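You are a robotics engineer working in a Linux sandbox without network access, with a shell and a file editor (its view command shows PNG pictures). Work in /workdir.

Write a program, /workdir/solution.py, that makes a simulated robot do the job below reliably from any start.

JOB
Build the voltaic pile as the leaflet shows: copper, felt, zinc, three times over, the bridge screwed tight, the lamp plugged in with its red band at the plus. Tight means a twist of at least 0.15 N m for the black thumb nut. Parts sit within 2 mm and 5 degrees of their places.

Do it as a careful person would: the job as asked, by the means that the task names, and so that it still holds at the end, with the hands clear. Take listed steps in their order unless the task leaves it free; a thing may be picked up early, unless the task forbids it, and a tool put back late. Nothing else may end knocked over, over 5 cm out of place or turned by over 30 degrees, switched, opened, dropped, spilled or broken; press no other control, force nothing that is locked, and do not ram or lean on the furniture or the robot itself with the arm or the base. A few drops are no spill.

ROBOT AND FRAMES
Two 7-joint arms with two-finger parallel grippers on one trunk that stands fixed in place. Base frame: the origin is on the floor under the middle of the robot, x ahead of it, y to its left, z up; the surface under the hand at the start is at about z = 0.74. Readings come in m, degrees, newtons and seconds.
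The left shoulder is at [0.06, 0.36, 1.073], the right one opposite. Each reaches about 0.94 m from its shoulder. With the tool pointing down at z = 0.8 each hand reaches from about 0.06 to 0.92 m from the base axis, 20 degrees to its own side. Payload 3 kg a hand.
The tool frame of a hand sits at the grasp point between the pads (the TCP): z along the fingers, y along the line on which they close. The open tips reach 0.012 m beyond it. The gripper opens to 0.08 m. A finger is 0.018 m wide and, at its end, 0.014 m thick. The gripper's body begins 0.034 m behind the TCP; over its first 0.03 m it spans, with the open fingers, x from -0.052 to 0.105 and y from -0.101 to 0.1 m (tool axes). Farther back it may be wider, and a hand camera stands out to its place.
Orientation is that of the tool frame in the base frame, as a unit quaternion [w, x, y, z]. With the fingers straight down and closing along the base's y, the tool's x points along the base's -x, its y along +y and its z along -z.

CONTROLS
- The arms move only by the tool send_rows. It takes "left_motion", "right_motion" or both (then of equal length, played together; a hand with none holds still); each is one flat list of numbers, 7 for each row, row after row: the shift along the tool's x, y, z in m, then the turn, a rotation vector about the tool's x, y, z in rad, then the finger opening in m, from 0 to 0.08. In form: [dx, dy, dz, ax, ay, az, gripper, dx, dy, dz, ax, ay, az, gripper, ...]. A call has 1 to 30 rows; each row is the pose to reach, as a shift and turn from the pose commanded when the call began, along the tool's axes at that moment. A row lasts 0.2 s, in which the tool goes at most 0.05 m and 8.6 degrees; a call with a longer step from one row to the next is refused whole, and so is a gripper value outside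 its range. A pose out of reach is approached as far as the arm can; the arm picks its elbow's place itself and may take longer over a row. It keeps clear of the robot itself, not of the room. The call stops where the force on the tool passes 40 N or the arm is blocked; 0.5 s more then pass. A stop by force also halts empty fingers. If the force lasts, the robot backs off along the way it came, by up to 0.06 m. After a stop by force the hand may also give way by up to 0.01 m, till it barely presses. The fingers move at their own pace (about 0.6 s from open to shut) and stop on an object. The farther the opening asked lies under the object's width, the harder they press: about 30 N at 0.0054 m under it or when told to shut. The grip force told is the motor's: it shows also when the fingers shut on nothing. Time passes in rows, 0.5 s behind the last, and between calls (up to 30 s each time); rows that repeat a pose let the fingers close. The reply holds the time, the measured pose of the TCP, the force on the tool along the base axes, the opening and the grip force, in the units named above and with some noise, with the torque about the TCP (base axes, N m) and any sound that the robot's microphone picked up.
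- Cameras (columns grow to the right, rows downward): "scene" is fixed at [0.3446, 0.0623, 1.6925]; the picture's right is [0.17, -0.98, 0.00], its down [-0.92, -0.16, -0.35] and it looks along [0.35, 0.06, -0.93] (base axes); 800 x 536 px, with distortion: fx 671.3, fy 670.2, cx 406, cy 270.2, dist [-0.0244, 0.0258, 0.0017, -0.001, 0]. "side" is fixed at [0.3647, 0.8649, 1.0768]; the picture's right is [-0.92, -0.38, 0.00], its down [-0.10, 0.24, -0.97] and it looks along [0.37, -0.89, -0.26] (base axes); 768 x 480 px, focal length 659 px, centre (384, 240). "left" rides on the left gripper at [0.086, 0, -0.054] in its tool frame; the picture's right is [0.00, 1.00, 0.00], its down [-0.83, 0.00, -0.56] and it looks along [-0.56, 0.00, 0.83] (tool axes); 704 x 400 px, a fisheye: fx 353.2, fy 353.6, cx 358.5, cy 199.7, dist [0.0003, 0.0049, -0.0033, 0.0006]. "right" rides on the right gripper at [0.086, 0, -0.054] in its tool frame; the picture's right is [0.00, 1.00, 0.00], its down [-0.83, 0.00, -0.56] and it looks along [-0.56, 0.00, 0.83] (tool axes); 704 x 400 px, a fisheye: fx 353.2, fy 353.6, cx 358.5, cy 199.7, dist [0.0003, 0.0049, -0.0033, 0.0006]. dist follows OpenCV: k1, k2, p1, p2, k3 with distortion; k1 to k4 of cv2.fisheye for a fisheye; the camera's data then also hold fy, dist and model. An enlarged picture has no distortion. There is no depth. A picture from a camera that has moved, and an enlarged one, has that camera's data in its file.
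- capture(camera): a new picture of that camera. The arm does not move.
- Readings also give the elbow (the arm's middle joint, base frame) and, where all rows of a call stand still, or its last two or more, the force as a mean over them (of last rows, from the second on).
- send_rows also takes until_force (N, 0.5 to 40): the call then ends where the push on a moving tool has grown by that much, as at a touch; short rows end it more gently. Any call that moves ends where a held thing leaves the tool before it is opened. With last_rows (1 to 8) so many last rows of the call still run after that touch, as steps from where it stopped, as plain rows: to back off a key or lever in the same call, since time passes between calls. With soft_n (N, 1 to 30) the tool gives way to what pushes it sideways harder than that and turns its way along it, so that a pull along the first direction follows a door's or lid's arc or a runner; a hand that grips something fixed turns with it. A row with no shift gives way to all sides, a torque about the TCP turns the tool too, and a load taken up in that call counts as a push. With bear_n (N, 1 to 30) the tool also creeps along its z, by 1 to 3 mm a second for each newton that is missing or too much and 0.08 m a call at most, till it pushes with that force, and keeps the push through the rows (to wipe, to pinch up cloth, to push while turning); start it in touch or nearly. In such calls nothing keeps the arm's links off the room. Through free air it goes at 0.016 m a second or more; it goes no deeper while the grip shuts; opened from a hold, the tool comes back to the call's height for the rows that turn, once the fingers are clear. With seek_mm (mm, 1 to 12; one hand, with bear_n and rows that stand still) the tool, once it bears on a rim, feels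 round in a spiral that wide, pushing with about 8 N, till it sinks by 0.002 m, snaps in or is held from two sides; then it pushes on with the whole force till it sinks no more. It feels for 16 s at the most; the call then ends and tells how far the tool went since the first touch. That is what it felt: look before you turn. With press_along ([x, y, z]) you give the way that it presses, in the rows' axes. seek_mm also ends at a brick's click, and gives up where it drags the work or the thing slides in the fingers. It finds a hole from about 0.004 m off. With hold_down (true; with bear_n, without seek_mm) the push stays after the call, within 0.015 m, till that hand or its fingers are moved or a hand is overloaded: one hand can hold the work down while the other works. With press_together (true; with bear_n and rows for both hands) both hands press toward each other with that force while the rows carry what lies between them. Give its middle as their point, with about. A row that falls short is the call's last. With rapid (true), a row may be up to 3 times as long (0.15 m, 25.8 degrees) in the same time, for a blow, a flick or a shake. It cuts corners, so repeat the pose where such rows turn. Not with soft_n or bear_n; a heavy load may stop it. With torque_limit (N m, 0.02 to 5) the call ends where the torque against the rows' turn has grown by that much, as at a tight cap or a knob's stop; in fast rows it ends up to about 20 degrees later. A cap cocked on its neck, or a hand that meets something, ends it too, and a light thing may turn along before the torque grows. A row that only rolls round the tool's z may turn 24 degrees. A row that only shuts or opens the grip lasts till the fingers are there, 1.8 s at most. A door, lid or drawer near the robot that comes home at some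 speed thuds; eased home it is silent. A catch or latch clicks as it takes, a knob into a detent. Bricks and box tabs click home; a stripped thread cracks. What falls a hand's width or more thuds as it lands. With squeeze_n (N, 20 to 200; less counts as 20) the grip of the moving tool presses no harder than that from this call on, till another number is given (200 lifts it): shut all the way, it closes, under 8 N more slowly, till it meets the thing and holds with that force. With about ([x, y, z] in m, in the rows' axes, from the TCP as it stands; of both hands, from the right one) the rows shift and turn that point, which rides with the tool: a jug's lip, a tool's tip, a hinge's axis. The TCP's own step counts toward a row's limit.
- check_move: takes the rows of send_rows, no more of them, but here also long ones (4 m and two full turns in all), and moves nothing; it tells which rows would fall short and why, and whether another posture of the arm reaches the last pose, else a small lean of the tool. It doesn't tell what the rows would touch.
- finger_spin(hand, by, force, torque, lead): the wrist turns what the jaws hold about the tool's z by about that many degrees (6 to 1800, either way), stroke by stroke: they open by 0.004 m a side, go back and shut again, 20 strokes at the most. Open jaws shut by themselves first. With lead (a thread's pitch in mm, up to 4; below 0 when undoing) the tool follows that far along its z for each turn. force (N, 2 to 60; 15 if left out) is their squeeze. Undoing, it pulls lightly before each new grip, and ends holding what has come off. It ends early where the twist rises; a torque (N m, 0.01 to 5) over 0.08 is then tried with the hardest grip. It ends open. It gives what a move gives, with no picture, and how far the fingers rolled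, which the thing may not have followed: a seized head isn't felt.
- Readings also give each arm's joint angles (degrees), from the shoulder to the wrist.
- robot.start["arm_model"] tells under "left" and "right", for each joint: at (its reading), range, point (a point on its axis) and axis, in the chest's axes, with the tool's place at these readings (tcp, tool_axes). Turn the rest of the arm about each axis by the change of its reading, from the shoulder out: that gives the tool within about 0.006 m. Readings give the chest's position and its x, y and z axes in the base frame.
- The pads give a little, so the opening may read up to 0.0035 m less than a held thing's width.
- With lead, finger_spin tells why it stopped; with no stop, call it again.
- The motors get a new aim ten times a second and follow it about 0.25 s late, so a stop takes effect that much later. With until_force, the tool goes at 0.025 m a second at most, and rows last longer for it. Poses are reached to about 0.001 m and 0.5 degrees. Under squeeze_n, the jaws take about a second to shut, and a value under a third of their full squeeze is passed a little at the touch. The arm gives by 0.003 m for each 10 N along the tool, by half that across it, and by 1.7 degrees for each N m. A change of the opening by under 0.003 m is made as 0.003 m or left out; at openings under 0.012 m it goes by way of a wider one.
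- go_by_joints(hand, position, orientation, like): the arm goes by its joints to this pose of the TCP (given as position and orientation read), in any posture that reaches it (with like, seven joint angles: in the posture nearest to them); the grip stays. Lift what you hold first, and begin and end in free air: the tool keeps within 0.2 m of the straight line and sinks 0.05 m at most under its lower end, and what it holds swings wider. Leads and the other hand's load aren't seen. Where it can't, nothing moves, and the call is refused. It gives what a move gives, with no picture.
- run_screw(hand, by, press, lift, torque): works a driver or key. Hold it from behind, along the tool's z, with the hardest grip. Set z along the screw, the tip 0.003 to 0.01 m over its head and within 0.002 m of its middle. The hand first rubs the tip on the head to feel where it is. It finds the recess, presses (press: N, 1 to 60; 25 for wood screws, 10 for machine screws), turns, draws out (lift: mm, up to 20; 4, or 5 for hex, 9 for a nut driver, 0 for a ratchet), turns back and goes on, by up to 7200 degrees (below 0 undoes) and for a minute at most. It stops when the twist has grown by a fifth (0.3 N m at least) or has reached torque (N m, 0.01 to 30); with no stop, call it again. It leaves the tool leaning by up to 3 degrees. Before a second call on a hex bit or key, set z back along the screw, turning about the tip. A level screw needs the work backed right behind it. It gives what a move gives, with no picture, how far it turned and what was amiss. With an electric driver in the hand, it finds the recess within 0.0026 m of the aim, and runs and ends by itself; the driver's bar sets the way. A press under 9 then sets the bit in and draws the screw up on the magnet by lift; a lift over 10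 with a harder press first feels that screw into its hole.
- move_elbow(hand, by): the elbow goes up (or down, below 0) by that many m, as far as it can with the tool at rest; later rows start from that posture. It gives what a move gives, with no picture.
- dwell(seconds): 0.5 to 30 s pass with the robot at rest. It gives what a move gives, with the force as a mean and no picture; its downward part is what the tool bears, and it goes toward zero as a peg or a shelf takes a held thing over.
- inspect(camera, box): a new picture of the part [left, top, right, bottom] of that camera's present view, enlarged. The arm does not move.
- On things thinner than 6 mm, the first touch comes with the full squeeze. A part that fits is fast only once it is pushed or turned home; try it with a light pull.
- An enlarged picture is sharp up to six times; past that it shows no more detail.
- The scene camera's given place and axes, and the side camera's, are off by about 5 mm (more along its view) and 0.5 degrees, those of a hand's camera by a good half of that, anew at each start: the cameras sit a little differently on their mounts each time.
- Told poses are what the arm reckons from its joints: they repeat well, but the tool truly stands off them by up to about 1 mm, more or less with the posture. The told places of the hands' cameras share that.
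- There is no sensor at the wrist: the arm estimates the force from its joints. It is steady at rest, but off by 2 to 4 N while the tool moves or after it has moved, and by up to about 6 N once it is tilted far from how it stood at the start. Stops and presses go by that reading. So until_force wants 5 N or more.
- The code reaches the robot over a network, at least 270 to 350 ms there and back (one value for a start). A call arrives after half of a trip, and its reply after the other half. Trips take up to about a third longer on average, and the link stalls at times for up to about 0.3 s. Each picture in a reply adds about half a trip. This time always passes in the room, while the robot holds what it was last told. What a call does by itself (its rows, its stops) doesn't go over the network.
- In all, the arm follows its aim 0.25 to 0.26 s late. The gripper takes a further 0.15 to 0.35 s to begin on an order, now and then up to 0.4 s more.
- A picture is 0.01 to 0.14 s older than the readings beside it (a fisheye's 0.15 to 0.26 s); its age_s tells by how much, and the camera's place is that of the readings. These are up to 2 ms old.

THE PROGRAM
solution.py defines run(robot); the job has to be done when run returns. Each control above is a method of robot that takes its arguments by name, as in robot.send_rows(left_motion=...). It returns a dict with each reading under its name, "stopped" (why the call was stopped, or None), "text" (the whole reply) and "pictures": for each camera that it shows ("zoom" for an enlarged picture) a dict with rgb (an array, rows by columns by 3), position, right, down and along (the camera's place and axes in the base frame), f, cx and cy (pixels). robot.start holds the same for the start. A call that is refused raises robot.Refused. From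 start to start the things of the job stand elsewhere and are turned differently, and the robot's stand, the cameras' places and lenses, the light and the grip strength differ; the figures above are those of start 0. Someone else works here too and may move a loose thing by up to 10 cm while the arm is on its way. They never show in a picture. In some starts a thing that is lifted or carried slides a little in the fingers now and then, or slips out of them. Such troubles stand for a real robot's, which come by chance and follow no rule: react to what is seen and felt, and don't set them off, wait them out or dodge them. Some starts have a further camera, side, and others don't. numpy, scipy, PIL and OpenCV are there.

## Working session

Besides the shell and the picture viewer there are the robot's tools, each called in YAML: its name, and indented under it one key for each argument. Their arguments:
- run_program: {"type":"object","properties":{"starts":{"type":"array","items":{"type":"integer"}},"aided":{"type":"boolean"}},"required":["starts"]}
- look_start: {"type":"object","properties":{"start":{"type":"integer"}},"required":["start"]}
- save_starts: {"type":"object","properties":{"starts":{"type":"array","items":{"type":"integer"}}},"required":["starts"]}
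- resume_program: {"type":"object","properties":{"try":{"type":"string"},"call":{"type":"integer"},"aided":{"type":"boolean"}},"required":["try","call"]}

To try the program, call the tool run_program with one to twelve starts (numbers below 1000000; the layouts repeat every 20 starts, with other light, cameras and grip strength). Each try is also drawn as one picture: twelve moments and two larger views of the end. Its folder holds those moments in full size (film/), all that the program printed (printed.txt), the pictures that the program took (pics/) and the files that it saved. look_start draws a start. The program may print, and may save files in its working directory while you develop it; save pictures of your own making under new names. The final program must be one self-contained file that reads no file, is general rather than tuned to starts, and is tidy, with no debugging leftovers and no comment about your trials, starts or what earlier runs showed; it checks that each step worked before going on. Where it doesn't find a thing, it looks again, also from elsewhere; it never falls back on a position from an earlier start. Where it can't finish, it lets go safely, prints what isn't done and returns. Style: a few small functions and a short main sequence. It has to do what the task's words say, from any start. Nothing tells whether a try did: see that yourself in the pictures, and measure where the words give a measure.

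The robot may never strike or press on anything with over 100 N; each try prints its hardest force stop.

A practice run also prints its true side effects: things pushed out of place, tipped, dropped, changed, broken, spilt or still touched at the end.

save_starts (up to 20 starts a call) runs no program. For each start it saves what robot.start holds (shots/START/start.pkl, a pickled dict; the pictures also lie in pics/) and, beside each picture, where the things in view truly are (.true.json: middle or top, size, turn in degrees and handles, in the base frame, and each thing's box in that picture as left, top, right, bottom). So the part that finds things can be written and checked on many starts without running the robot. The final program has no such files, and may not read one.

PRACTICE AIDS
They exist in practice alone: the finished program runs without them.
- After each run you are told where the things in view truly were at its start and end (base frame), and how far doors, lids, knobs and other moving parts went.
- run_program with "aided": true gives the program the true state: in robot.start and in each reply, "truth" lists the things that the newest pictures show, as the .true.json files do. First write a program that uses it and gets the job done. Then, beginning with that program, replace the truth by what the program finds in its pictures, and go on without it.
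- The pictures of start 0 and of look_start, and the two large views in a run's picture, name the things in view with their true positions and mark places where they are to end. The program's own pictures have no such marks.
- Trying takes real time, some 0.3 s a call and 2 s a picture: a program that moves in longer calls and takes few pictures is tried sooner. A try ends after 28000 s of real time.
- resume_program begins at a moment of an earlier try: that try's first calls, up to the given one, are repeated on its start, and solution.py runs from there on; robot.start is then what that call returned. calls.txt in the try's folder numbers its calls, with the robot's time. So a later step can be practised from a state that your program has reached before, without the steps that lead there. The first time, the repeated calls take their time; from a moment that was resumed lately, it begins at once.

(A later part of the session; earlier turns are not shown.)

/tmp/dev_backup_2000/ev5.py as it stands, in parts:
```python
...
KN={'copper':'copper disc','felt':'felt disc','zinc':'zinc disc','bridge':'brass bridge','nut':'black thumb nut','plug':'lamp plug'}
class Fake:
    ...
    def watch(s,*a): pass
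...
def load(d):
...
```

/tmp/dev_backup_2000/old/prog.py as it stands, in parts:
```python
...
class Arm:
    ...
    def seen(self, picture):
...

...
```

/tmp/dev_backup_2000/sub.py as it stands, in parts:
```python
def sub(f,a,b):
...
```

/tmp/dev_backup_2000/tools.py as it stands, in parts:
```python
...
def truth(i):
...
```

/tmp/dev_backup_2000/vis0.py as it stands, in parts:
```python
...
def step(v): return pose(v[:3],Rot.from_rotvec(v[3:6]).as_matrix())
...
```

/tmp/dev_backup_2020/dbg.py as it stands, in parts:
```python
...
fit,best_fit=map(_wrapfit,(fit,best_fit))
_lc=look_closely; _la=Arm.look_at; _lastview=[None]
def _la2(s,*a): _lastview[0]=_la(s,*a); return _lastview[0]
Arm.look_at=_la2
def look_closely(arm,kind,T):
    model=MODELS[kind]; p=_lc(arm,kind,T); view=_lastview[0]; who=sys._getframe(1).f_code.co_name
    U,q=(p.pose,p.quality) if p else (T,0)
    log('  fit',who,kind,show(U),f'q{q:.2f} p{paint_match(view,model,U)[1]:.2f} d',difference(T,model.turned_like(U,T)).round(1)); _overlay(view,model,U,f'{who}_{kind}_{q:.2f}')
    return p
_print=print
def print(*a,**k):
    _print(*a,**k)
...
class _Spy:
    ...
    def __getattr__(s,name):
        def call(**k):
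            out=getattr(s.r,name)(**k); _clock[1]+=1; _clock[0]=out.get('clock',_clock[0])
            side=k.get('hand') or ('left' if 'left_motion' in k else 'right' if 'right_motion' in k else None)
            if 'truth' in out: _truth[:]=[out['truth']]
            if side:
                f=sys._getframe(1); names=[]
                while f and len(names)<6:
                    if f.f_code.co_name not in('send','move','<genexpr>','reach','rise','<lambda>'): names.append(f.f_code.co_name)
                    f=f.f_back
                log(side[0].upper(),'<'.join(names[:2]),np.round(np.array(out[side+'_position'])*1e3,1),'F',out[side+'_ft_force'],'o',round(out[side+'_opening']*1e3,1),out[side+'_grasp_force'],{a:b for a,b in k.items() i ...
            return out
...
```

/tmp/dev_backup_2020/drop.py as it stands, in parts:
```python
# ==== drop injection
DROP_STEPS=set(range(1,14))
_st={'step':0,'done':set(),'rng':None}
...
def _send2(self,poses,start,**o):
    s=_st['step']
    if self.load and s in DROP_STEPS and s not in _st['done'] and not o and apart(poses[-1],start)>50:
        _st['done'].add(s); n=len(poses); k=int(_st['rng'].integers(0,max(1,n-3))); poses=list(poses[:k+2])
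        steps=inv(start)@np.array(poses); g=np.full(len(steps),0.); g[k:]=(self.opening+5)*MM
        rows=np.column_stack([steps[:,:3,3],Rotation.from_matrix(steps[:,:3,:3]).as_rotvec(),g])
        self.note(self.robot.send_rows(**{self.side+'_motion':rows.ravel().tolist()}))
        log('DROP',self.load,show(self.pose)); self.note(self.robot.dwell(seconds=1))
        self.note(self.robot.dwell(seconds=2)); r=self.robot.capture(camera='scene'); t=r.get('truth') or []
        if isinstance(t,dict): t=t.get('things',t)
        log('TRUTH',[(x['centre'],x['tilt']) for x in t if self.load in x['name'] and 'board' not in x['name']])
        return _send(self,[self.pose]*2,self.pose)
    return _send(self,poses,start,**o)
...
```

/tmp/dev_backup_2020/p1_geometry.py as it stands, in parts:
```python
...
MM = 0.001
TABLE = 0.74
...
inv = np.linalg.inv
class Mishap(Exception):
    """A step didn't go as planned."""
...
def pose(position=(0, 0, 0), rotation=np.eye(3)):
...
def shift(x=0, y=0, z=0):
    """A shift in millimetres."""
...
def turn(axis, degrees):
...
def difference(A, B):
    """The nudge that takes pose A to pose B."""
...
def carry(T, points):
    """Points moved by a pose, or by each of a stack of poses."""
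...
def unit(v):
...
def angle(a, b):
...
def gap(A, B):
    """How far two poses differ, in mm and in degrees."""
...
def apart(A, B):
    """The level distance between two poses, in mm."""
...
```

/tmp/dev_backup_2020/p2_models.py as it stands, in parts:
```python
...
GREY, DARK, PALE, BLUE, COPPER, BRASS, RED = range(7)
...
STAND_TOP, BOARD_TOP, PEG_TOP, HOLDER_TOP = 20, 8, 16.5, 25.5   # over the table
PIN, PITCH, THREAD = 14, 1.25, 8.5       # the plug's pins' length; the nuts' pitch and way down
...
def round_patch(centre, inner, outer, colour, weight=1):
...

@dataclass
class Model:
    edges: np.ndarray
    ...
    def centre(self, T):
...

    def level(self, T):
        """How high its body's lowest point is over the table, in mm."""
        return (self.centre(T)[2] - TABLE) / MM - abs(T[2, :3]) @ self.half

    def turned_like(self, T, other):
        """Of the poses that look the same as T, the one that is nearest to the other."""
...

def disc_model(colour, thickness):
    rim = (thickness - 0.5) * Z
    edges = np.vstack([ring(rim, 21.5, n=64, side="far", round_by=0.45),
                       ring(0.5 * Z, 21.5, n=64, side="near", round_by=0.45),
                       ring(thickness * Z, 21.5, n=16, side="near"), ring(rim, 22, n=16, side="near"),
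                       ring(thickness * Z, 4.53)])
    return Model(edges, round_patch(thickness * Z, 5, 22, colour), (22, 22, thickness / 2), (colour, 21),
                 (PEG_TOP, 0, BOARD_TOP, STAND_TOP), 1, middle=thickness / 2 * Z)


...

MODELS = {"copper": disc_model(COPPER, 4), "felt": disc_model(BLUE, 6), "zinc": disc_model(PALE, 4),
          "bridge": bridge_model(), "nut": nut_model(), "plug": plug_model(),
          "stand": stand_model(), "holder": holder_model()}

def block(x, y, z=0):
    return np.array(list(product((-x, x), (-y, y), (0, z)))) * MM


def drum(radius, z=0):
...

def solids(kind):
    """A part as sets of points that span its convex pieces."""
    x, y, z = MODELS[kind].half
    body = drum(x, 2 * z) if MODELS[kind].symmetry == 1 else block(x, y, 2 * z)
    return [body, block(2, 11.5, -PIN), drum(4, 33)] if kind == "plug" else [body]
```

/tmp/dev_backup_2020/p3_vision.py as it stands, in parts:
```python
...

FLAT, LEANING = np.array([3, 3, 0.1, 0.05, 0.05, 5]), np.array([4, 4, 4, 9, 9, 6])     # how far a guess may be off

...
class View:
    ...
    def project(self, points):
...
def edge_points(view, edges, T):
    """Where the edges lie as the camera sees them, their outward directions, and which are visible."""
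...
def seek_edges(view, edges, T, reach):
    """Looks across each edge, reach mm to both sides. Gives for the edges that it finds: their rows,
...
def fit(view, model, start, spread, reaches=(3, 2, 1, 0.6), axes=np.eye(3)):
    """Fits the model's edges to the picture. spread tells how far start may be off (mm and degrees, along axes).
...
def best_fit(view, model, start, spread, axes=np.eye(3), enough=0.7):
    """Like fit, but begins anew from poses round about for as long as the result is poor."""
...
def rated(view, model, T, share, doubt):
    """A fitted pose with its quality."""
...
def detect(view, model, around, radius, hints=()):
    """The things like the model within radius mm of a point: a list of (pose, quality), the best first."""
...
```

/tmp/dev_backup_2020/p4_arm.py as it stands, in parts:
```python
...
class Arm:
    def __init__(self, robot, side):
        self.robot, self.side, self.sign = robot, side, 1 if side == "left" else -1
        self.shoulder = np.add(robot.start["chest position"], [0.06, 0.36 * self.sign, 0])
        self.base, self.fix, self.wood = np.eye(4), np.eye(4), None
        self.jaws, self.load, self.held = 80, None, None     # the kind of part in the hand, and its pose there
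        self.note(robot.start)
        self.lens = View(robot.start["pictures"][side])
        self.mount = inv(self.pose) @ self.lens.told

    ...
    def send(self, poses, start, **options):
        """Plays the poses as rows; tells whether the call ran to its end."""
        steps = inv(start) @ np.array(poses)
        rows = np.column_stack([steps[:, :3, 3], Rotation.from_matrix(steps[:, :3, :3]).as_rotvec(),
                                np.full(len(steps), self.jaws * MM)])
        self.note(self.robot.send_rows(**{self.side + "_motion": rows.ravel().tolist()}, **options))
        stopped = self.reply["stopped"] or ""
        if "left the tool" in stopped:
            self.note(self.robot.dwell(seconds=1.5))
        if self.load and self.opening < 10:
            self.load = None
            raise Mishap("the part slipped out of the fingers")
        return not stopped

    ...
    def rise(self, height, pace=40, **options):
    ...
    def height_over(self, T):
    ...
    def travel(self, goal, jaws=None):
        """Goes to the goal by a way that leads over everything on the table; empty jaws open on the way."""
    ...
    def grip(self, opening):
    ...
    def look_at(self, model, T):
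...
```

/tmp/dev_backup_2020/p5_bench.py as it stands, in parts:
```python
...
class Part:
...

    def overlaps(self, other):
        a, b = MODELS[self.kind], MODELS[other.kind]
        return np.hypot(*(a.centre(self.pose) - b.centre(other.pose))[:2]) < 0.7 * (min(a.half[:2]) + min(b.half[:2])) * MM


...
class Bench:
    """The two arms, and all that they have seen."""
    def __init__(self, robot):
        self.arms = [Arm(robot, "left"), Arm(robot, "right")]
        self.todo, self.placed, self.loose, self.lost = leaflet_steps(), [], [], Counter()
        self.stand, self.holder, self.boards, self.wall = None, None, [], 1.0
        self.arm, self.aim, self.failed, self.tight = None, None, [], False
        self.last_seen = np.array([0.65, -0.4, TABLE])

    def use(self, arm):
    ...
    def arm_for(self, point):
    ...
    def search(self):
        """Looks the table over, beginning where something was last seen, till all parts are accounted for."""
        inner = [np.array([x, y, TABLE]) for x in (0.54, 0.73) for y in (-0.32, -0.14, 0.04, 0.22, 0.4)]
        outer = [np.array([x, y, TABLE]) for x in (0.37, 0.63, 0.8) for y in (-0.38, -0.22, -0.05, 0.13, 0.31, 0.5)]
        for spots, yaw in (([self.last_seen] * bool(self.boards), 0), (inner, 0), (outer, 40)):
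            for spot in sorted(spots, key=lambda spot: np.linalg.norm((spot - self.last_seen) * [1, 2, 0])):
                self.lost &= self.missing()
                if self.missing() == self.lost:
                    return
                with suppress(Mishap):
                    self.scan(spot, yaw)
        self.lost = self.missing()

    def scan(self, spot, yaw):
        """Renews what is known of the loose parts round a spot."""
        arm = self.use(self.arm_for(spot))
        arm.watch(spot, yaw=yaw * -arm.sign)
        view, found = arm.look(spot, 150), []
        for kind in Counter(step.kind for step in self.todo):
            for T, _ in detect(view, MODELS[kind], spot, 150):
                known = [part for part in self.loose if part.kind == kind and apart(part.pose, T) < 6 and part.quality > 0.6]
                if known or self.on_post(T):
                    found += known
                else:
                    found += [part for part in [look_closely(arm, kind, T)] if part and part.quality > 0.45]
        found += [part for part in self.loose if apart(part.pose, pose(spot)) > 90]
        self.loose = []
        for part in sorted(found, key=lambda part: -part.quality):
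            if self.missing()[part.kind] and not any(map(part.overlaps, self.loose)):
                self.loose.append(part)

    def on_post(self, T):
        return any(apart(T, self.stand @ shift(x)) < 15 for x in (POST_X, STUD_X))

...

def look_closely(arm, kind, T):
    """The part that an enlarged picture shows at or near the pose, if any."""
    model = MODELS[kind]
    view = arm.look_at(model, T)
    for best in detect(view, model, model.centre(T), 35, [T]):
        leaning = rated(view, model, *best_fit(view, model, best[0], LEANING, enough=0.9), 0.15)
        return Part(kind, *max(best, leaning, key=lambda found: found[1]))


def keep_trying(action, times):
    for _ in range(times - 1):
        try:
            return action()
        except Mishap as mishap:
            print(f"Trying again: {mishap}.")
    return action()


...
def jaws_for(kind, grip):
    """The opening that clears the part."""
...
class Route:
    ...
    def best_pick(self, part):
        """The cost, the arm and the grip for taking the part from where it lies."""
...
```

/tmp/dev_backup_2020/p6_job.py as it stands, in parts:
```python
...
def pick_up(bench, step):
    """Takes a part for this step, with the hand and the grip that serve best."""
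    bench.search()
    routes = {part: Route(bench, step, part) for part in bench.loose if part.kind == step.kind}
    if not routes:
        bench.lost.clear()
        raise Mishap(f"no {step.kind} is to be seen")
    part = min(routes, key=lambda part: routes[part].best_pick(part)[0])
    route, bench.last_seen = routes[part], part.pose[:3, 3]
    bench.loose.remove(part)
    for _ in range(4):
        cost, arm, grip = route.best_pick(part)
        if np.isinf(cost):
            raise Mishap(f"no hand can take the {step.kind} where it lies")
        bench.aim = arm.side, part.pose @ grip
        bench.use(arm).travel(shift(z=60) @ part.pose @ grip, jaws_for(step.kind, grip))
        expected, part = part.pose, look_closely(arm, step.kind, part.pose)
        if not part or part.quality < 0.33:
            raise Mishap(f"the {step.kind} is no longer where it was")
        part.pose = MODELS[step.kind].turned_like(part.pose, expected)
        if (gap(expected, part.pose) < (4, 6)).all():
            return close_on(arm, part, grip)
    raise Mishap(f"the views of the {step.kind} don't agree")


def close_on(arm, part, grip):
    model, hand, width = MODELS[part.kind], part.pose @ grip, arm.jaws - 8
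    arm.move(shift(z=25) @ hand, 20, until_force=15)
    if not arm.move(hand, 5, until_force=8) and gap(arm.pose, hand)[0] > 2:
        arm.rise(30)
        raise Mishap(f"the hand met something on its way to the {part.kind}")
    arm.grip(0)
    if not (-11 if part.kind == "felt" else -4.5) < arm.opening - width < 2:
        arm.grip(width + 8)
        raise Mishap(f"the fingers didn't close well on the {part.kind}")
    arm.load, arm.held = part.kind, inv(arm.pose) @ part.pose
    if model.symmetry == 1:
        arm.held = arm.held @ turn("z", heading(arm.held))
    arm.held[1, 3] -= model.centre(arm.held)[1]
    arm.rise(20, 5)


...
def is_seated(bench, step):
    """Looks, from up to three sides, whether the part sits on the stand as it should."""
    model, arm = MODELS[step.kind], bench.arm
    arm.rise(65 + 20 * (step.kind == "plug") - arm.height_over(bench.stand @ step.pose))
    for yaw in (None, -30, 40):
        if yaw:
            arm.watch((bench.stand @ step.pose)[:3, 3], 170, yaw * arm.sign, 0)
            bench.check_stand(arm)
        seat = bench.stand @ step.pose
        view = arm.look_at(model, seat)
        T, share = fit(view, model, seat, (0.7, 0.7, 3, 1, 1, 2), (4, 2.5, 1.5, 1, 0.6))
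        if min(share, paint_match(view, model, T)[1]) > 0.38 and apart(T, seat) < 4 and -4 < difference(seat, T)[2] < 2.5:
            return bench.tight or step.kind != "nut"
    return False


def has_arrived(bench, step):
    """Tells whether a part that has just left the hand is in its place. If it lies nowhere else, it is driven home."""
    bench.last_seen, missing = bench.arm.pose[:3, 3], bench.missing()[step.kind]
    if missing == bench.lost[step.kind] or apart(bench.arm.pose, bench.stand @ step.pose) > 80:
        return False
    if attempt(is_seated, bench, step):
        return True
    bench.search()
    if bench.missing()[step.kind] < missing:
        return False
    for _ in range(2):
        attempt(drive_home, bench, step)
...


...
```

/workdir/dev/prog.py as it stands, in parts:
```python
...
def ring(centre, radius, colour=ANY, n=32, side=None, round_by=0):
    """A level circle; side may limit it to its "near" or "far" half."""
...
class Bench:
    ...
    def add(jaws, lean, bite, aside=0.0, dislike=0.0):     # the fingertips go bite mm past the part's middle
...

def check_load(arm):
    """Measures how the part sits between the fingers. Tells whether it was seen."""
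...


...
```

```bash
cd /workdir/dev; python3 - <<'E'
from sub import sub
# --- models
s=open('p2_models.py').read()
old_block=s[s.index('def block(x, y, z=0):'):s.index('def solids(kind):')]
s=s.replace(old_block,'')
s=s.replace('@dataclass\nclass Model:',old_block+'@dataclass\nclass Model:')
open('p2_models.py','w').write(s)
sub('p2_models.py','''    def level(self, T):
        """How high its body's lowest point is over the table, in mm."""
        return (self.centre(T)[2] - TABLE) / MM - abs(T[2, :3]) @ self.half
''','''    def body(self):
        x, y, z = self.half
        return (drum(x, 2 * z) if self.symmetry == 1 else block(x, y, 2 * z)) + (self.middle - z * Z) * MM

    def level(self, T):
        """How high its body's lowest point is over the table, in mm."""
        return (carry(T, self.body())[:, 2].min() - TABLE) / MM
''')
sub('p2_models.py','''    x, y, z = MODELS[kind].half
    body = drum(x, 2 * z) if MODELS[kind].symmetry == 1 else block(x, y, 2 * z)
    return [body, block(2, 11.5, -PIN), drum(4, 33)] if kind == "plug" else [body]
''','''    return [MODELS[kind].body()] + [block(2, 11.5, -PIN), drum(4, 33)] * (kind == "plug")
''')
sub('p2_models.py','''    return Model(edges, round_patch(thickness * Z, 5, 22, colour), (22, 22, thickness / 2), (colour, 21),
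                 (PEG_TOP, 0, BOARD_TOP, STAND_TOP), 1, middle=thickness / 2 * Z)''','''    leaning = [turn("z", a) @ shift(z=16) @ turn("x", 40) for a in range(0, 360, 45)]
    return Model(edges, round_patch(thickness * Z, 5, 22, colour), (22, 22, thickness / 2), (colour, 21),
                 (PEG_TOP, 0, BOARD_TOP, STAND_TOP), 1, (np.eye(4), *leaning), thickness / 2 * Z)''')
# --- arm
sub('p4_arm.py','''        if self.load and self.opening < 10:
            self.load = None
            raise Mishap("the part slipped out of the fingers")''','''        if self.load and self.opening < 0.7 * self.width:
            self.load = None
            self.grip(self.width + 12)
            raise Mishap("the part slipped out of the fingers")''')
sub('p4_arm.py','''        self.jaws, self.load, self.held = 80, None, None     # the kind of part in the hand, and its pose there''',
'''        self.jaws, self.load, self.held, self.width = 80, None, None, 0     # of the part in the hand: kind, pose, width''')
sub('p6_job.py','''    arm.load, arm.held = part.kind, inv(arm.pose) @ part.pose''','''    arm.load, arm.held, arm.width = part.kind, inv(arm.pose) @ part.pose, arm.opening''')
sub('p6_job.py','''    arm.rise(65 + 20 * (step.kind == "plug") - arm.height_over(bench.stand @ step.pose))''','''    arm.rise(max(0, 65 + 20 * (step.kind == "plug") - arm.height_over(bench.stand @ step.pose)))''')
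sub('p6_job.py','''> 0.38 and apart(T, seat) < 4 and -4 < difference(seat, T)[2] < 2.5:''','''> 0.42 and apart(T, seat) < 4 and abs(difference(seat, T)[2]) < 3:''')
E
grep -n "rests" p*.py; sed -n '/^\[138 /,/^\[200 /p' ../runs/037_start17/log.txt | grep -E "fit|PRINT" | cut -c1-170 | head -30;  sed -n '/^\[293 /,/^\[350 /p' ../runs/037_start2/log.txt | grep -E "fit|PRINT" | cut -c1-170 | head -20
```

```text
p2_models.py:90:    rests: tuple = (np.eye(4),)
p2_models.py:180:    return Model(np.vstack(edges), np.vstack(paint), (110, 60, 10), (DARK, 70), (0,), rests=(shift(z=STAND_TOP),),
p3_vision.py:185:    guesses = [paint_fit(view, model, seed, rest) for seed, rest in product(seeds(view, model, around, radius), model.rests)]
p5_bench.py:239:            places = [T @ turn("z", a) @ rest for T, a, rest in product(free[:1], range(0, model.symmetry, 30), model.rests)]
prog.py:176:    rests: tuple = (np.eye(4),)
prog.py:261:    return Model(np.vstack(edges), np.vstack(paint), (110, 60, 10), (DARK, 70), (0,), rests=(shift(z=STAND_TOP),),
prog.py:475:    guesses = [paint_fit(view, model, seed, rest) for seed, rest in product(seeds(view, model, around, radius), model.rests)]
prog.py:950:            places = [T @ turn("z", a) @ rest for T, a, rest in product(free[:1], range(0, model.symmetry, 30), model.rests)]
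[142 302s] PRINT Step 2: the part slipped out of the fingers.
[145 306s]   fit scan felt [584.5 284.  759.6] y3.2 t32.8 q0.82 p0.99 d [ -1.8  -2.6   3.1 -25.5  20.7   4.4]
[146 306s]   fit scan nut [597.9 132.2 748. ] y-0.2 t0.0 q0.00 p0.99 d [0. 0. 0. 0. 0. 0.]
[149 311s]   fit scan copper [573.4 266.5 749.7] y-5.2 t7.8 q0.42 p0.76 d [ 0.1 -0.1  1.7  2.7 -7.3  0.6]
[150 311s]   fit scan nut [599.3 131.8 748. ] y-4.4 t0.0 q0.00 p0.99 d [0. 0. 0. 0. 0. 0.]
[153 318s]   fit scan plug [809.8 218.3 783.5] y-2.2 t90.0 q0.00 p0.87 d [0. 0. 0. 0. 0. 0.]
[156 329s]   fit scan felt [586.  283.1 756.4] y4.1 t32.5 q0.90 p1.00 d [ 0.7 -1.  -2.3 -0.6 -0.9  0.1]
[157 329s]   fit scan copper [572.  265.6 756.5] y-14.1 t0.0 q0.46 p0.65 d [-0. -0. -0.  0.  0.  0.]
[160 334s]   fit scan zinc [801.  315.6 756.5] y7.3 t0.0 q0.00 p0.99 d [0. 0. 0. 0. 0. 0.]
[166 352s]   fit scan plug [813.4  -5.  766. ] y-173.7 t90.0 q0.00 p0.76 d [0. 0. 0. 0. 0. 0.]
[178 385s]   fit scan copper [572.1 265.  756.5] y8.4 t0.0 q0.35 p0.63 d [ 0.2 -0.  -0.   0.  -0.   0. ]
[181 389s]   fit scan felt [918.3 382.8 766.8] y-5.2 t17.2 q0.00 p0.89 d [0. 0. 0. 0. 0. 0.]
[182 389s]   fit scan zinc [817.8 163.6 756.5] y7.1 t0.0 q0.00 p0.99 d [0. 0. 0. 0. 0. 0.]
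[183 389s]   fit scan zinc [795.3 380.3 756.5] y2.7 t0.0 q0.00 p0.96 d [0. 0. 0. 0. 0. 0.]
[184 389s]   fit scan zinc [811.2 245.3 756.5] y0.3 t0.0 q0.00 p0.97 d [0. 0. 0. 0. 0. 0.]
[185 389s]   fit scan plug [799.9 360.9 750.4] y-89.4 t90.0 q0.00 p0.66 d [0. 0. 0. 0. 0. 0.]
[186 389s]   fit scan plug [805.  181.3 766. ] y156.0 t90.0 q0.00 p0.85 d [0. 0. 0. 0. 0. 0.]
[191 415s]   fit scan nut [566.8 144.5 748. ] y10.6 t0.0 q0.00 p0.96 d [0. 0. 0. 0. 0. 0.]
[192 415s]   fit scan nut [600.4 130.8 748. ] y-6.7 t0.0 q0.00 p1.00 d [0. 0. 0. 0. 0. 0.]
[195 423s]   fit scan zinc [892.9 232.3 756.5] y-4.1 t0.0 q0.00 p0.99 d [0. 0. 0. 0. 0. 0.]
[196 423s]   fit scan zinc [806.3 256.7 756.5] y6.3 t0.0 q0.00 p0.97 d [0. 0. 0. 0. 0. 0.]
[197 423s]   fit scan plug [812.6 219.9 766. ] y42.9 t90.0 q0.00 p0.87 d [0. 0. 0. 0. 0. 0.]
[294 644s] PRINT Step 5: the part slipped out of the fingers.
[296 646s]   fit is_seated felt [683.8  48.6 780.5] y-105.4 t5.2 q0.56 p0.00 d [-0.9 -0.8 -2.1 -4.7 -2.3 -0. ]
[299 650s]   fit check_stand stand [667.7 -12.2 760. ] y-105.2 t0.0 q0.84 p0.69 d [-0.5 -1.9  0.  -0.  -0.   0.3]
[300 650s]   fit is_seated felt [684.2  47.2 779.2] y-105.2 t2.9 q0.65 p0.00 d [ 0.3 -0.4 -3.3 -2.5 -1.4 -0. ]
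[302 655s]   fit check_stand stand [667.7 -12.2 760. ] y-105.2 t0.0 q0.90 p0.69 d [-0. -0. -0. -0.  0.  0.]
[303 655s]   fit is_seated felt [685.1  47.8 776.8] y-105.3 t3.8 q0.57 p0.00 d [ 1.1  0.2 -5.7 -3.5 -1.2 -0.1]
[315 691s]   fit scan felt [714.   93.8 755. ] y-3.4 t21.6 q0.43 p0.99 d [  0.5  -0.2  -0.6  17.2 -16.3  12.3]
[326 722s]   fit scan copper [704.5 483.5 756.5] y8.3 t0.0 q0.00 p0.91 d [0. 0. 0. 0. 0. 0.]
[327 722s]   fit scan copper [623.7 474.1 748. ] y-0.7 t0.0 q0.00 p0.97 d [0. 0. 0. 0. 0. 0.]
[330 727s]   fit scan copper [570.9 491.7 756.5] y-11.0 t0.0 q0.00 p0.95 d [0. 0. 0. 0. 0. 0.]
[331 727s]   fit scan copper [613.9 472.5 756.5] y-0.7 t0.0 q0.00 p0.94 d [0. 0. 0. 0. 0. 0.]
[332 727s]   fit scan copper [661.5 465.6 760. ] y14.7 t0.0 q0.00 p0.95 d [0. 0. 0. 0. 0. 0.]
[342 752s]   fit scan felt [712.3  92.7 756.6] y20.0 t49.6 q0.80 p0.99 d [ -1.1   0.2   2.9 -12.7   6.3  -1.3]
[343 752s]   fit scan nut [618.8   6.8 760. ] y-8.2 t0.0 q0.00 p0.94 d [0. 0. 0. 0. 0. 0.]
[347 761s]   fit pick_up felt [712.3  91.6 756.3] y4.7 t51.5 q0.83 p1.00 d [ 0.  -1.  -0.3 -1.9  0.4  0.2]
```

```bash
cd /workdir/dev; python3 - <<'E'
from sub import sub
sub('p2_models.py','''    leaning = [turn("z", a) @ shift(z=16) @ turn("x", 40) for a in range(0, 360, 45)]
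    return Model(edges, round_patch(thickness * Z, 5, 22, colour), (22, 22, thickness / 2), (colour, 21),
                 (PEG_TOP, 0, BOARD_TOP, STAND_TOP), 1, (np.eye(4), *leaning), thickness / 2 * Z)''','''    return Model(edges, round_patch(thickness * Z, 5, 22, colour), (22, 22, thickness / 2), (colour, 21),
                 (PEG_TOP, 0, BOARD_TOP, STAND_TOP), 1, middle=thickness / 2 * Z)''')
sub('p3_vision.py','np.array([4, 4, 4, 9, 9, 6])','np.array([4, 4, 4, 14, 14, 6])')
# look_closely becomes a method of Bench, with the floor
s=open('p5_bench.py').read()
old=s[s.index('def look_closely(arm, kind, T):'):s.index('def keep_trying(')]
s=s.replace(old,'')
s=s.replace('''    def on_post(self, T):''','''    def look_closely(self, kind, T):
        """The part that an enlarged picture shows at or near the pose, if any."""
        model = MODELS[kind]
        view = self.arm.look_at(model, T)
        for best in detect(view, model, model.centre(T), 35, [T]):
            leaning = rated(view, model, *best_fit(view, model, best[0], LEANING, enough=0.9), 0.15)
            T, quality = max(best, leaning, key=lambda found: found[1])
            while self.is_sunk(carry(T, model.body())):     # a picture tells the distance least well
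                T = shift(*unit(view.pose[:3, 3] - T[:3, 3]) / 2) @ T
            return Part(kind, T, quality)

    def is_sunk(self, points):
        """Whether any of the points lies inside the table or the stand."""
        points = carry(inv(self.stand), points) / MM
        return (points[:, 2] + 0.3 < np.where((abs(points[:, :2]) < (106, 56)).all(1), 0, -STAND_TOP)).any()

    def on_post(self, T):''')
s=s.replace('for part in [look_closely(arm, kind, T)]','for part in [self.look_closely(kind, T)]')
s=s.replace('''        self.last_seen = np.array([0.65, -0.4, TABLE])
''','''        self.last_seen = np.array([0.65, -0.4])
''')
s=s.replace('''        inner = [np.array([x, y, TABLE]) for x in (0.54, 0.73) for y in (-0.32, -0.14, 0.04, 0.22, 0.4)]
        outer = [np.array([x, y, TABLE]) for x in (0.37, 0.63, 0.8) for y in (-0.38, -0.22, -0.05, 0.13, 0.31, 0.5)]
''','''        inner = product((0.54, 0.73), (-0.32, -0.14, 0.04, 0.22, 0.4))
        outer = product((0.37, 0.63, 0.8), (-0.38, -0.22, -0.05, 0.13, 0.31, 0.5))
''')
s=s.replace('(spot - self.last_seen) * [1, 2, 0]','(spot - self.last_seen) * [1, 2]')
s=s.replace('self.scan(spot, yaw)','self.scan(np.array([*spot, TABLE]), yaw)')
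s=s.replace('''    def overlaps(self, other):''','''    def has_strayed(self):
        model = MODELS[self.kind]
        return abs(model.level(self.pose) - model.levels[0]) > 2

    def overlaps(self, other):''')
open('p5_bench.py','w').write(s)
s=open('p6_job.py').read()
old=s[s.index('    part = min(routes, key='):s.index('def close_on(')]
s=s.replace(old,'''    part = min(routes, key=lambda part: routes[part].best_pick(part)[0] - 100 * part.has_strayed())
    route, bench.last_seen = routes[part], part.pose[:2, 3]
    bench.loose.remove(part)
    for yaw in (0, 40, -40, 0):
        cost, arm, grip = route.best_pick(part)
        if np.isfinite(cost):
            bench.aim = arm.side, part.pose @ grip
            bench.use(arm).travel(shift(z=60) @ part.pose @ grip, jaws_for(step.kind, grip))
        else:
            bench.use(bench.arm_for(part.pose[:3, 3])).watch(part.pose[:3, 3], 150, yaw, 0)
        expected, part = part.pose, bench.look_closely(step.kind, part.pose)
        if not part or part.quality < 0.33:
            raise Mishap(f"the {step.kind} is no longer where it was")
        part.pose = MODELS[step.kind].turned_like(part.pose, expected)
        if np.isfinite(cost) and (gap(expected, part.pose) < (4, 6)).all():
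            return close_on(arm, part, grip)
    raise Mishap(f"no hand can take the {step.kind} where it lies")


''')
s=s.replace('bench.last_seen, missing = bench.arm.pose[:3, 3],','bench.last_seen, missing = bench.arm.pose[:2, 3],')
open('p6_job.py','w').write(s)
sub('dbg.py','_lc=look_closely;','_lc=Bench.look_closely;')
sub('dbg.py','''def look_closely(arm,kind,T):
    model=MODELS[kind]; p=_lc(arm,kind,T);''','''def look_closely(b,kind,T):
    model=MODELS[kind]; p=_lc(b,kind,T);''')
sub('dbg.py','_print=print\n','Bench.look_closely=look_closely\n_print=print\n')
sub('dbg.py',"if f.f_code.co_name not in('send',","if f.f_code.co_name not in('_send2','send',")
E
./mk.sh dbg.py; OMP_NUM_THREADS=1 python3 ev5.py 034_start8,034_start11,035_start13 2>&1 | tail -20
```

```text
built
OFF 11 47 scan copper q0.76 [-0.12  0.03 -5.21] tilt7
OFF 11 60 scan zinc q0.81 [-1.13 -0.16 -5.61] tilt2
OFF 11 64 scan copper q0.74 [ 0.83  1.   -5.91] tilt2
MISS 11 313 pick_up plug
OFF 8 48 scan bridge q0.78 [-1.71 -0.38 -8.99] tilt0
OFF 8 72 scan copper q0.85 [ 0.4  -0.74 -4.09] tilt1
OFF 13 65 scan zinc q0.85 [-0.84 -0.2  -4.53] tilt0
MISS 13 314 pick_up plug
('bridge', 'pick_up') 4 [0.81 0.83 0.87 0.91 0.95] t 1.5 bad []
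('bridge', 'scan') 2 [0.7  0.71 0.72 0.74 0.77] t 1.5 bad []
('copper', 'pick_up') 11 [0.89 0.9  0.9  0.92 0.99] t 4.6 bad []
('copper', 'scan') 7 [0.48 0.54 0.7  0.76 0.83] t 4.6 bad []
('felt', 'pick_up') 9 [0.93 0.94 0.94 0.95 0.97] t 4.0 bad []
('felt', 'scan') 9 [0.92 0.92 0.94 0.96 0.98] t 4.0 bad []
('nut', 'pick_up') 6 [0.72 0.72 0.72 0.73 0.76] t 2.2 bad []
('nut', 'scan') 6 [0.64 0.65 0.67 0.68 0.82] t 2.2 bad []
('plug', 'pick_up') 1 [0.98 0.98 0.98 0.98 0.98] t 19.6 bad []
('plug', 'scan') 4 [0.83 0.84 0.86 0.88 0.93] t 19.6 bad [0.86 0.78]
('zinc', 'pick_up') 11 [0.82 0.82 0.84 0.87 0.92] t 5.4 bad []
('zinc', 'scan') 8 [0.57 0.57 0.59 0.73 0.81] t 5.4 bad [0.26]
```

```bash
cd /workdir/dev; cat > ev9.py <<'E'
from ev5 import *
R=collections.defaultdict(list)
for d in sorted(glob.glob('../runs/03[45]*')):
    i=int(d.split('start')[1])
    try: L,ps,view=load(d)
    except Exception as e: print(d,e); continue
    for n,who,k,xyz,q in re.findall(r'\[(\d+) \d+s\]\s+fit (scan|pick_up) (copper|zinc|felt|nut|bridge) \[(.*?)\].* q(\S+)',L):
        n=int(n); c0=np.array(xyz.split(),float)/1e3
        if float(q)<.5 or n>330 or k=='bridge': continue
        tr=[t for t in truth(i) if t['name']==KN[k]]; t=min(tr,key=lambda t:np.hypot(*(t['centre']-c0)[:2]))
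        if np.hypot(*(t['centre']-c0)[:2])>.01: continue
        v=view(n); M=P.MODELS[k]; T=P.pose(c0); ray=M.centre(T)-v.pose[:3,3]; T=P.shift(*ray/ray[2]*(M.levels[0]-M.level(T)))@T
        T,s=P.fit(v,M,T,P.FLAT,(2,1.4,1))
        groups=np.split(M.edges,[64,128,144,160]) if k!='nut' else np.split(M.edges,[48,88])
        out=[]
        for g in groups:
            rows,px,nrm,sc,iv=P.seek_edges(v,g,T,1.0)
            miss=-np.sum((v.project(P.edge_points(v,rows,T)[0])-px)*nrm,1)/sc
            out.append(np.median(miss) if len(miss) else np.nan)
        U,s2=P.fit(v,M,T,np.array([4,4,6,.05,.05,5]),(2,1.4,1,.6))
        R[k,who].append([P.angle(P.unit(ray),-P.Z),np.linalg.norm(ray)*1e3,*out,s,s2,(U[2,3]-T[2,3])*1e3])
for k,v in sorted(R.items()):
    v=np.array(v); print(k,len(v)); 
    for lo,hi in ((0,8),(8,16),(16,25),(25,60)):
        w=v[(v[:,0]>=lo)&(v[:,0]<hi)]
        if len(w): print('   ',len(w),np.nanmean(w,0),'sd',np.nanstd(w,0)[[2,3,-1]])
E
OMP_NUM_THREADS=1 python3 ev9.py
```

```text
../runs/035_start17 
('copper', 'pick_up') 32
    32 [ 35.43 148.78  -0.06   0.     0.12  -0.3    0.     0.87   0.93  -0.2 ] sd [0.05 0.02 0.18]
('copper', 'scan') 29
    2 [  4.68 273.66  -0.3   -0.42   0.12  -0.39   0.01   0.46   0.96  -3.7 ] sd [0.01 0.   0.37]
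    7 [ 11.98 267.35  -0.17  -0.58   0.18  -0.37   0.02   0.52   0.86  -3.31] sd [0.23 0.15 2.38]
    13 [ 20.41 274.62  -0.17  -0.06   0.1   -0.44   0.01   0.75   0.81  -3.55] sd [0.09 0.13 1.97]
    7 [ 28.38 295.37  -0.18  -0.03   0.02  -0.62  -0.01   0.78   0.85  -1.73] sd [0.02 0.01 0.65]
('felt', 'pick_up') 25
    25 [ 36.73 147.38   0.02  -0.01   0.53  -0.06   0.01   0.91   0.97   0.14] sd [0.15 0.02 0.96]
('felt', 'scan') 27
    1 [  5.91 255.81   0.03  -0.02   0.52   0.02   0.02   0.93   0.95   0.3 ] sd [0. 0. 0.]
    9 [ 12.96 262.9    0.07  -0.13   0.42   0.01   0.02   0.83   0.93   0.55] sd [0.19 0.24 1.61]
    10 [ 21.08 276.84   0.     0.01   0.51  -0.05   0.01   0.91   0.95   0.05] sd [0.04 0.03 0.41]
    7 [ 30.91 300.35   0.01   0.01   0.39  -0.07  -0.     0.94   0.98   0.11] sd [0.01 0.02 0.17]
('nut', 'pick_up') 12
    12 [ 35.84 149.32   0.05   0.01   0.15   0.77   0.87   0.6 ] sd [0.16 0.07 1.6 ]
('nut', 'scan') 18
    4 [  7.04 266.36   0.21  -0.01   0.01   0.74   0.76   4.3 ] sd [0.18 0.01 0.8 ]
    2 [ 14.34 276.15   0.05  -0.01   0.33   0.71   0.79   2.04] sd [0.01 0.   0.42]
    7 [ 19.14 277.     0.08  -0.07   0.02   0.6    0.65   0.98] sd [0.05 0.11 5.71]
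    5 [ 29.37 302.71   0.04  -0.01   0.13   0.83   0.88   1.19] sd [0.03 0.01 0.32]
('zinc', 'pick_up') 29
    1 [ 24.56 157.29  -0.02  -0.32   0.26  -0.06  -0.     0.84   0.94  -0.19] sd [0. 0. 0.]
    28 [ 35.28 148.67  -0.11  -0.01   0.48  -0.15   0.01   0.81   0.89  -0.45] sd [0.04 0.02 0.24]
('zinc', 'scan') 30
    3 [  1.   257.73  -0.32    nan    nan    nan   0.01   0.34   1.    -3.64] sd [0.02  nan 0.21]
    11 [ 13.54 268.41  -0.19  -0.45   0.32  -0.23   0.14   0.61   0.78  -4.36] sd [0.11 0.29 2.11]
    11 [ 19.37 275.25  -0.19  -0.46   0.1   -0.46   0.03   0.66   0.75  -4.91] sd [0.02 0.2  0.68]
    5 [ 29.56 294.55  -0.16  -0.02   0.03  -0.61  -0.     0.75   0.75  -1.82] sd [0.02 0.01 0.83]/workdir/dev/ev9.py:26: RuntimeWarning: Mean of empty slice
  if len(w): print('   ',len(w),np.nanmean(w,0),'sd',np.nanstd(w,0)[[2,3,-1]])
numpy/lib/_nanfunctions_impl.py:2015: RuntimeWarning: Degrees of freedom <= 0 for slice.
  var = nanvar(a, axis=axis, dtype=dtype, out=out, ddof=ddof,
```

```bash
cd /workdir/dev; cat > ev10.py <<'E'
from ev5 import *
from prog import ring,Z,MM,replace
def variant(kind,v):
    M=P.MODELS[kind]; th=2*M.half[2]; rim=(th-.5)*Z; inset=0 if kind=='felt' else 0.2
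    if v==0: return M
    foot=ring(0.5*Z,21.5,n=64,side="near",round_by=0.45); foot[:,8]=-0.35
    if v==1: e=[ring(rim,21.5,n=64,side="far",round_by=0.45-inset),foot,ring(th*Z,21.5,n=16,side="near"),ring(rim,22,n=16,side="near"),ring(th*Z,4.53)]
    if v==2: e=[ring(rim,21.5,n=64,side="far",round_by=0.45-inset),foot,ring(rim,22-1.5*inset,n=32,side="near"),ring(th*Z,4.53)]
    if v==3: e=[ring(rim,21.5,n=64,round_by=0.45-inset),foot,ring(th*Z,4.53)]
    return replace(M,edges=np.vstack(e))
R=collections.defaultdict(list)
for d in sorted(glob.glob('../runs/034*')+glob.glob('../runs/035_start1[036]')):
    i=int(d.split('start')[1]); L,ps,view=load(d); seen=set()
    for n,who,k,xyz,yaw,tilt,q,p in re.findall(r'\[(\d+) \d+s\]\s+fit (scan|pick_up|is_seated|check_load) (copper|zinc|felt) \[(.*?)\] y(\S+) t(\S+) q(\S+) p(\S+)',L):
        n=int(n); c0=np.array(xyz.split(),float)/1e3
        if float(q)<.45 or float(p)<.5 or n>330 or n in seen or (who=='check_load' and (k=='felt' or float(tilt)>2)): continue
        seen.add(n); v=view(n); M=P.MODELS[k]; T=P.pose(c0)
        if who in('scan','pick_up'):
            tr=[t for t in truth(i) if t['name']==KN[k]]; t=min(tr,key=lambda t:np.hypot(*(t['centre']-c0)[:2]))
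            if np.hypot(*(t['centre']-c0)[:2])>.01: continue
            ray=M.centre(T)-v.pose[:3,3]; T=P.shift(*ray/ray[2]*(M.levels[0]-M.level(T)))@T
        out=[]
        for va in range(4):
            M=variant(k,va); U,s=P.fit(v,M,T,P.FLAT,(3,2,1.4,1,.6)); W,s2=P.fit(v,M,T,P.LEANING,(3,2,1.4,1,.6))
            out.append([s,s2,(W[2,3]-U[2,3])*1e3,P.angle(W[:3,2],Z),np.linalg.norm(U[:2,3]-T[:2,3])*1e3])
        R[k,who].append(out)
for k,v in sorted(R.items()):
    v=np.array(v); print(k,len(v))
    for va in range(4): w=v[:,va]; print('   v',va,'flat min/med %.2f %.2f'%(w[:,0].min(),np.median(w[:,0])),'lean wins',(w[:,1]-.15>w[:,0]).sum(),'dz %.1f sd %.1f'%(w[:,2].mean(),w[:,2].std()),'tilt %.1f'%w[:,3].mean(),'xy %.2f'%w[:,4].mean())
E
OMP_NUM_THREADS=1 python3 ev10.py
```

```text
('copper', 'check_load') 25
   v 0 flat min/med 0.89 0.93 lean wins 0 dz -0.1 sd 0.1 tilt 0.5 xy 0.12
   v 1 flat min/med 0.75 0.90 lean wins 3 dz 0.1 sd 0.1 tilt 0.7 xy 0.16
   v 2 flat min/med 0.74 0.86 lean wins 5 dz -0.0 sd 0.1 tilt 0.8 xy 0.14
   v 3 flat min/med 0.71 0.85 lean wins 5 dz 0.0 sd 0.1 tilt 0.8 xy 0.14
('copper', 'is_seated') 25
   v 0 flat min/med 0.53 0.77 lean wins 0 dz -0.1 sd 0.1 tilt 1.2 xy 0.27
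   v 1 flat min/med 0.49 0.77 lean wins 2 dz 0.7 sd 0.3 tilt 0.8 xy 0.23
   v 2 flat min/med 0.50 0.73 lean wins 6 dz 0.6 sd 0.4 tilt 0.9 xy 0.32
   v 3 flat min/med 0.52 0.76 lean wins 6 dz 0.7 sd 0.5 tilt 0.8 xy 0.38
('copper', 'pick_up') 32
   v 0 flat min/med 0.88 0.93 lean wins 0 dz -0.5 sd 0.5 tilt 0.5 xy 0.07
   v 1 flat min/med 0.91 0.97 lean wins 0 dz -0.0 sd 0.5 tilt 0.6 xy 0.08
   v 2 flat min/med 0.85 0.94 lean wins 0 dz -0.1 sd 0.6 tilt 0.7 xy 0.10
   v 3 flat min/med 0.79 0.91 lean wins 0 dz -0.2 sd 0.6 tilt 0.7 xy 0.12
('copper', 'scan') 30
   v 0 flat min/med 0.43 0.75 lean wins 7 dz -3.2 sd 1.9 tilt 2.2 xy 0.29
   v 1 flat min/med 0.30 0.93 lean wins 2 dz -0.9 sd 1.5 tilt 1.9 xy 0.37
   v 2 flat min/med 0.29 0.95 lean wins 1 dz -1.1 sd 1.5 tilt 0.7 xy 0.36
   v 3 flat min/med 0.43 0.84 lean wins 10 dz -1.3 sd 1.6 tilt 0.6 xy 0.36
('felt', 'is_seated') 24
   v 0 flat min/med 0.29 0.78 lean wins 1 dz 0.1 sd 1.1 tilt 1.2 xy 0.18
   v 1 flat min/med 0.28 0.77 lean wins 1 dz 0.3 sd 1.1 tilt 0.9 xy 0.21
   v 2 flat min/med 0.29 0.82 lean wins 2 dz 0.2 sd 1.1 tilt 1.1 xy 0.25
   v 3 flat min/med 0.36 0.83 lean wins 3 dz 0.2 sd 1.1 tilt 1.1 xy 0.32
('felt', 'pick_up') 25
   v 0 flat min/med 0.25 0.96 lean wins 1 dz 0.3 sd 1.0 tilt 0.3 xy 0.10
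   v 1 flat min/med 0.21 0.96 lean wins 1 dz 0.3 sd 1.0 tilt 0.3 xy 0.10
   v 2 flat min/med 0.24 1.00 lean wins 1 dz 0.3 sd 1.0 tilt 0.4 xy 0.10
   v 3 flat min/med 0.26 1.00 lean wins 1 dz 0.4 sd 1.0 tilt 0.4 xy 0.09
('felt', 'scan') 27
   v 0 flat min/med 0.60 0.96 lean wins 2 dz 0.0 sd 1.1 tilt 0.9 xy 0.16
   v 1 flat min/med 0.48 0.96 lean wins 1 dz 0.3 sd 1.0 tilt 0.8 xy 0.15
   v 2 flat min/med 0.56 1.00 lean wins 1 dz 0.2 sd 1.0 tilt 0.8 xy 0.16
   v 3 flat min/med 0.60 1.00 lean wins 1 dz 0.3 sd 1.0 tilt 0.8 xy 0.16
('zinc', 'check_load') 23
   v 0 flat min/med 0.81 0.94 lean wins 0 dz -0.1 sd 0.1 tilt 0.5 xy 0.16
   v 1 flat min/med 0.70 0.85 lean wins 8 dz -0.0 sd 0.1 tilt 0.8 xy 0.19
   v 2 flat min/med 0.62 0.80 lean wins 13 dz -0.1 sd 0.1 tilt 1.0 xy 0.18
   v 3 flat min/med 0.63 0.81 lean wins 12 dz -0.0 sd 0.1 tilt 0.9 xy 0.19
('zinc', 'is_seated') 23
   v 0 flat min/med 0.54 0.85 lean wins 1 dz -0.1 sd 0.1 tilt 1.1 xy 0.21
   v 1 flat min/med 0.47 0.83 lean wins 7 dz 0.9 sd 0.4 tilt 0.4 xy 0.20
   v 2 flat min/med 0.48 0.78 lean wins 7 dz 1.0 sd 0.4 tilt 0.4 xy 0.23
   v 3 flat min/med 0.54 0.84 lean wins 6 dz 1.1 sd 0.4 tilt 0.4 xy 0.29
('zinc', 'pick_up') 29
   v 0 flat min/med 0.84 0.89 lean wins 0 dz -0.9 sd 0.4 tilt 0.6 xy 0.09
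   v 1 flat min/med 0.95 0.98 lean wins 0 dz -0.2 sd 0.4 tilt 0.6 xy 0.09
   v 2 flat min/med 0.88 0.97 lean wins 0 dz -0.3 sd 0.4 tilt 0.7 xy 0.08
   v 3 flat min/med 0.77 0.96 lean wins 0 dz -0.3 sd 0.5 tilt 0.7 xy 0.08
('zinc', 'scan') 30
   v 0 flat min/med 0.33 0.74 lean wins 10 dz -3.9 sd 1.7 tilt 3.9 xy 0.19
   v 1 flat min/med 0.42 0.93 lean wins 2 dz -1.0 sd 1.1 tilt 1.8 xy 0.35
   v 2 flat min/med 0.32 1.00 lean wins 1 dz -1.3 sd 1.1 tilt 0.8 xy 0.34
   v 3 flat min/med 0.49 0.96 lean wins 1 dz -1.6 sd 1.1 tilt 0.7 xy 0.34
```

```bash
cd /workdir/dev; python3 - <<'E'
from sub import sub
sub('p2_models.py','''def disc_model(colour, thickness):
    rim = (thickness - 0.5) * Z
    edges = np.vstack([ring(rim, 21.5, n=64, side="far", round_by=0.45),
                       ring(0.5 * Z, 21.5, n=64, side="near", round_by=0.45),
                       ring(thickness * Z, 21.5, n=16, side="near"), ring(rim, 22, n=16, side="near"),
                       ring(thickness * Z, 4.53)])
''','''def disc_model(colour, thickness, bulge):
    rim, foot = (thickness - 0.5) * Z, ring(0.5 * Z, 21.5, n=64, side="near", round_by=0.45)
    foot[:, 8] = -0.35     # from steeply above it merges with the rim
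    edges = np.vstack([ring(rim, 21.5, n=64, side="far", round_by=bulge), foot, ring(thickness * Z, 4.53),
                       ring(thickness * Z, 21.5, n=16, side="near"), ring(rim, 22, n=16, side="near")])
''')
sub('p2_models.py','''{"copper": disc_model(COPPER, 4), "felt": disc_model(BLUE, 6), "zinc": disc_model(PALE, 4),''','''{"copper": disc_model(COPPER, 4, 0.28), "felt": disc_model(BLUE, 6, 0.45), "zinc": disc_model(PALE, 4, 0.28),''')
sub('drop.py','DROP_STEPS=set(range(1,14))','DROP_STEPS={10,11,12,13}')
sub('drop.py',"[(x['centre'],x['tilt']) for x in t if self.load in x['name'] and 'board' not in x['name']]","[(x['centre'],x['tilt']) for x in t if self.load in x['name'] and 'board' not in x['name']]")
E
./mk.sh dbg.py drop.py
```

```text
built
```

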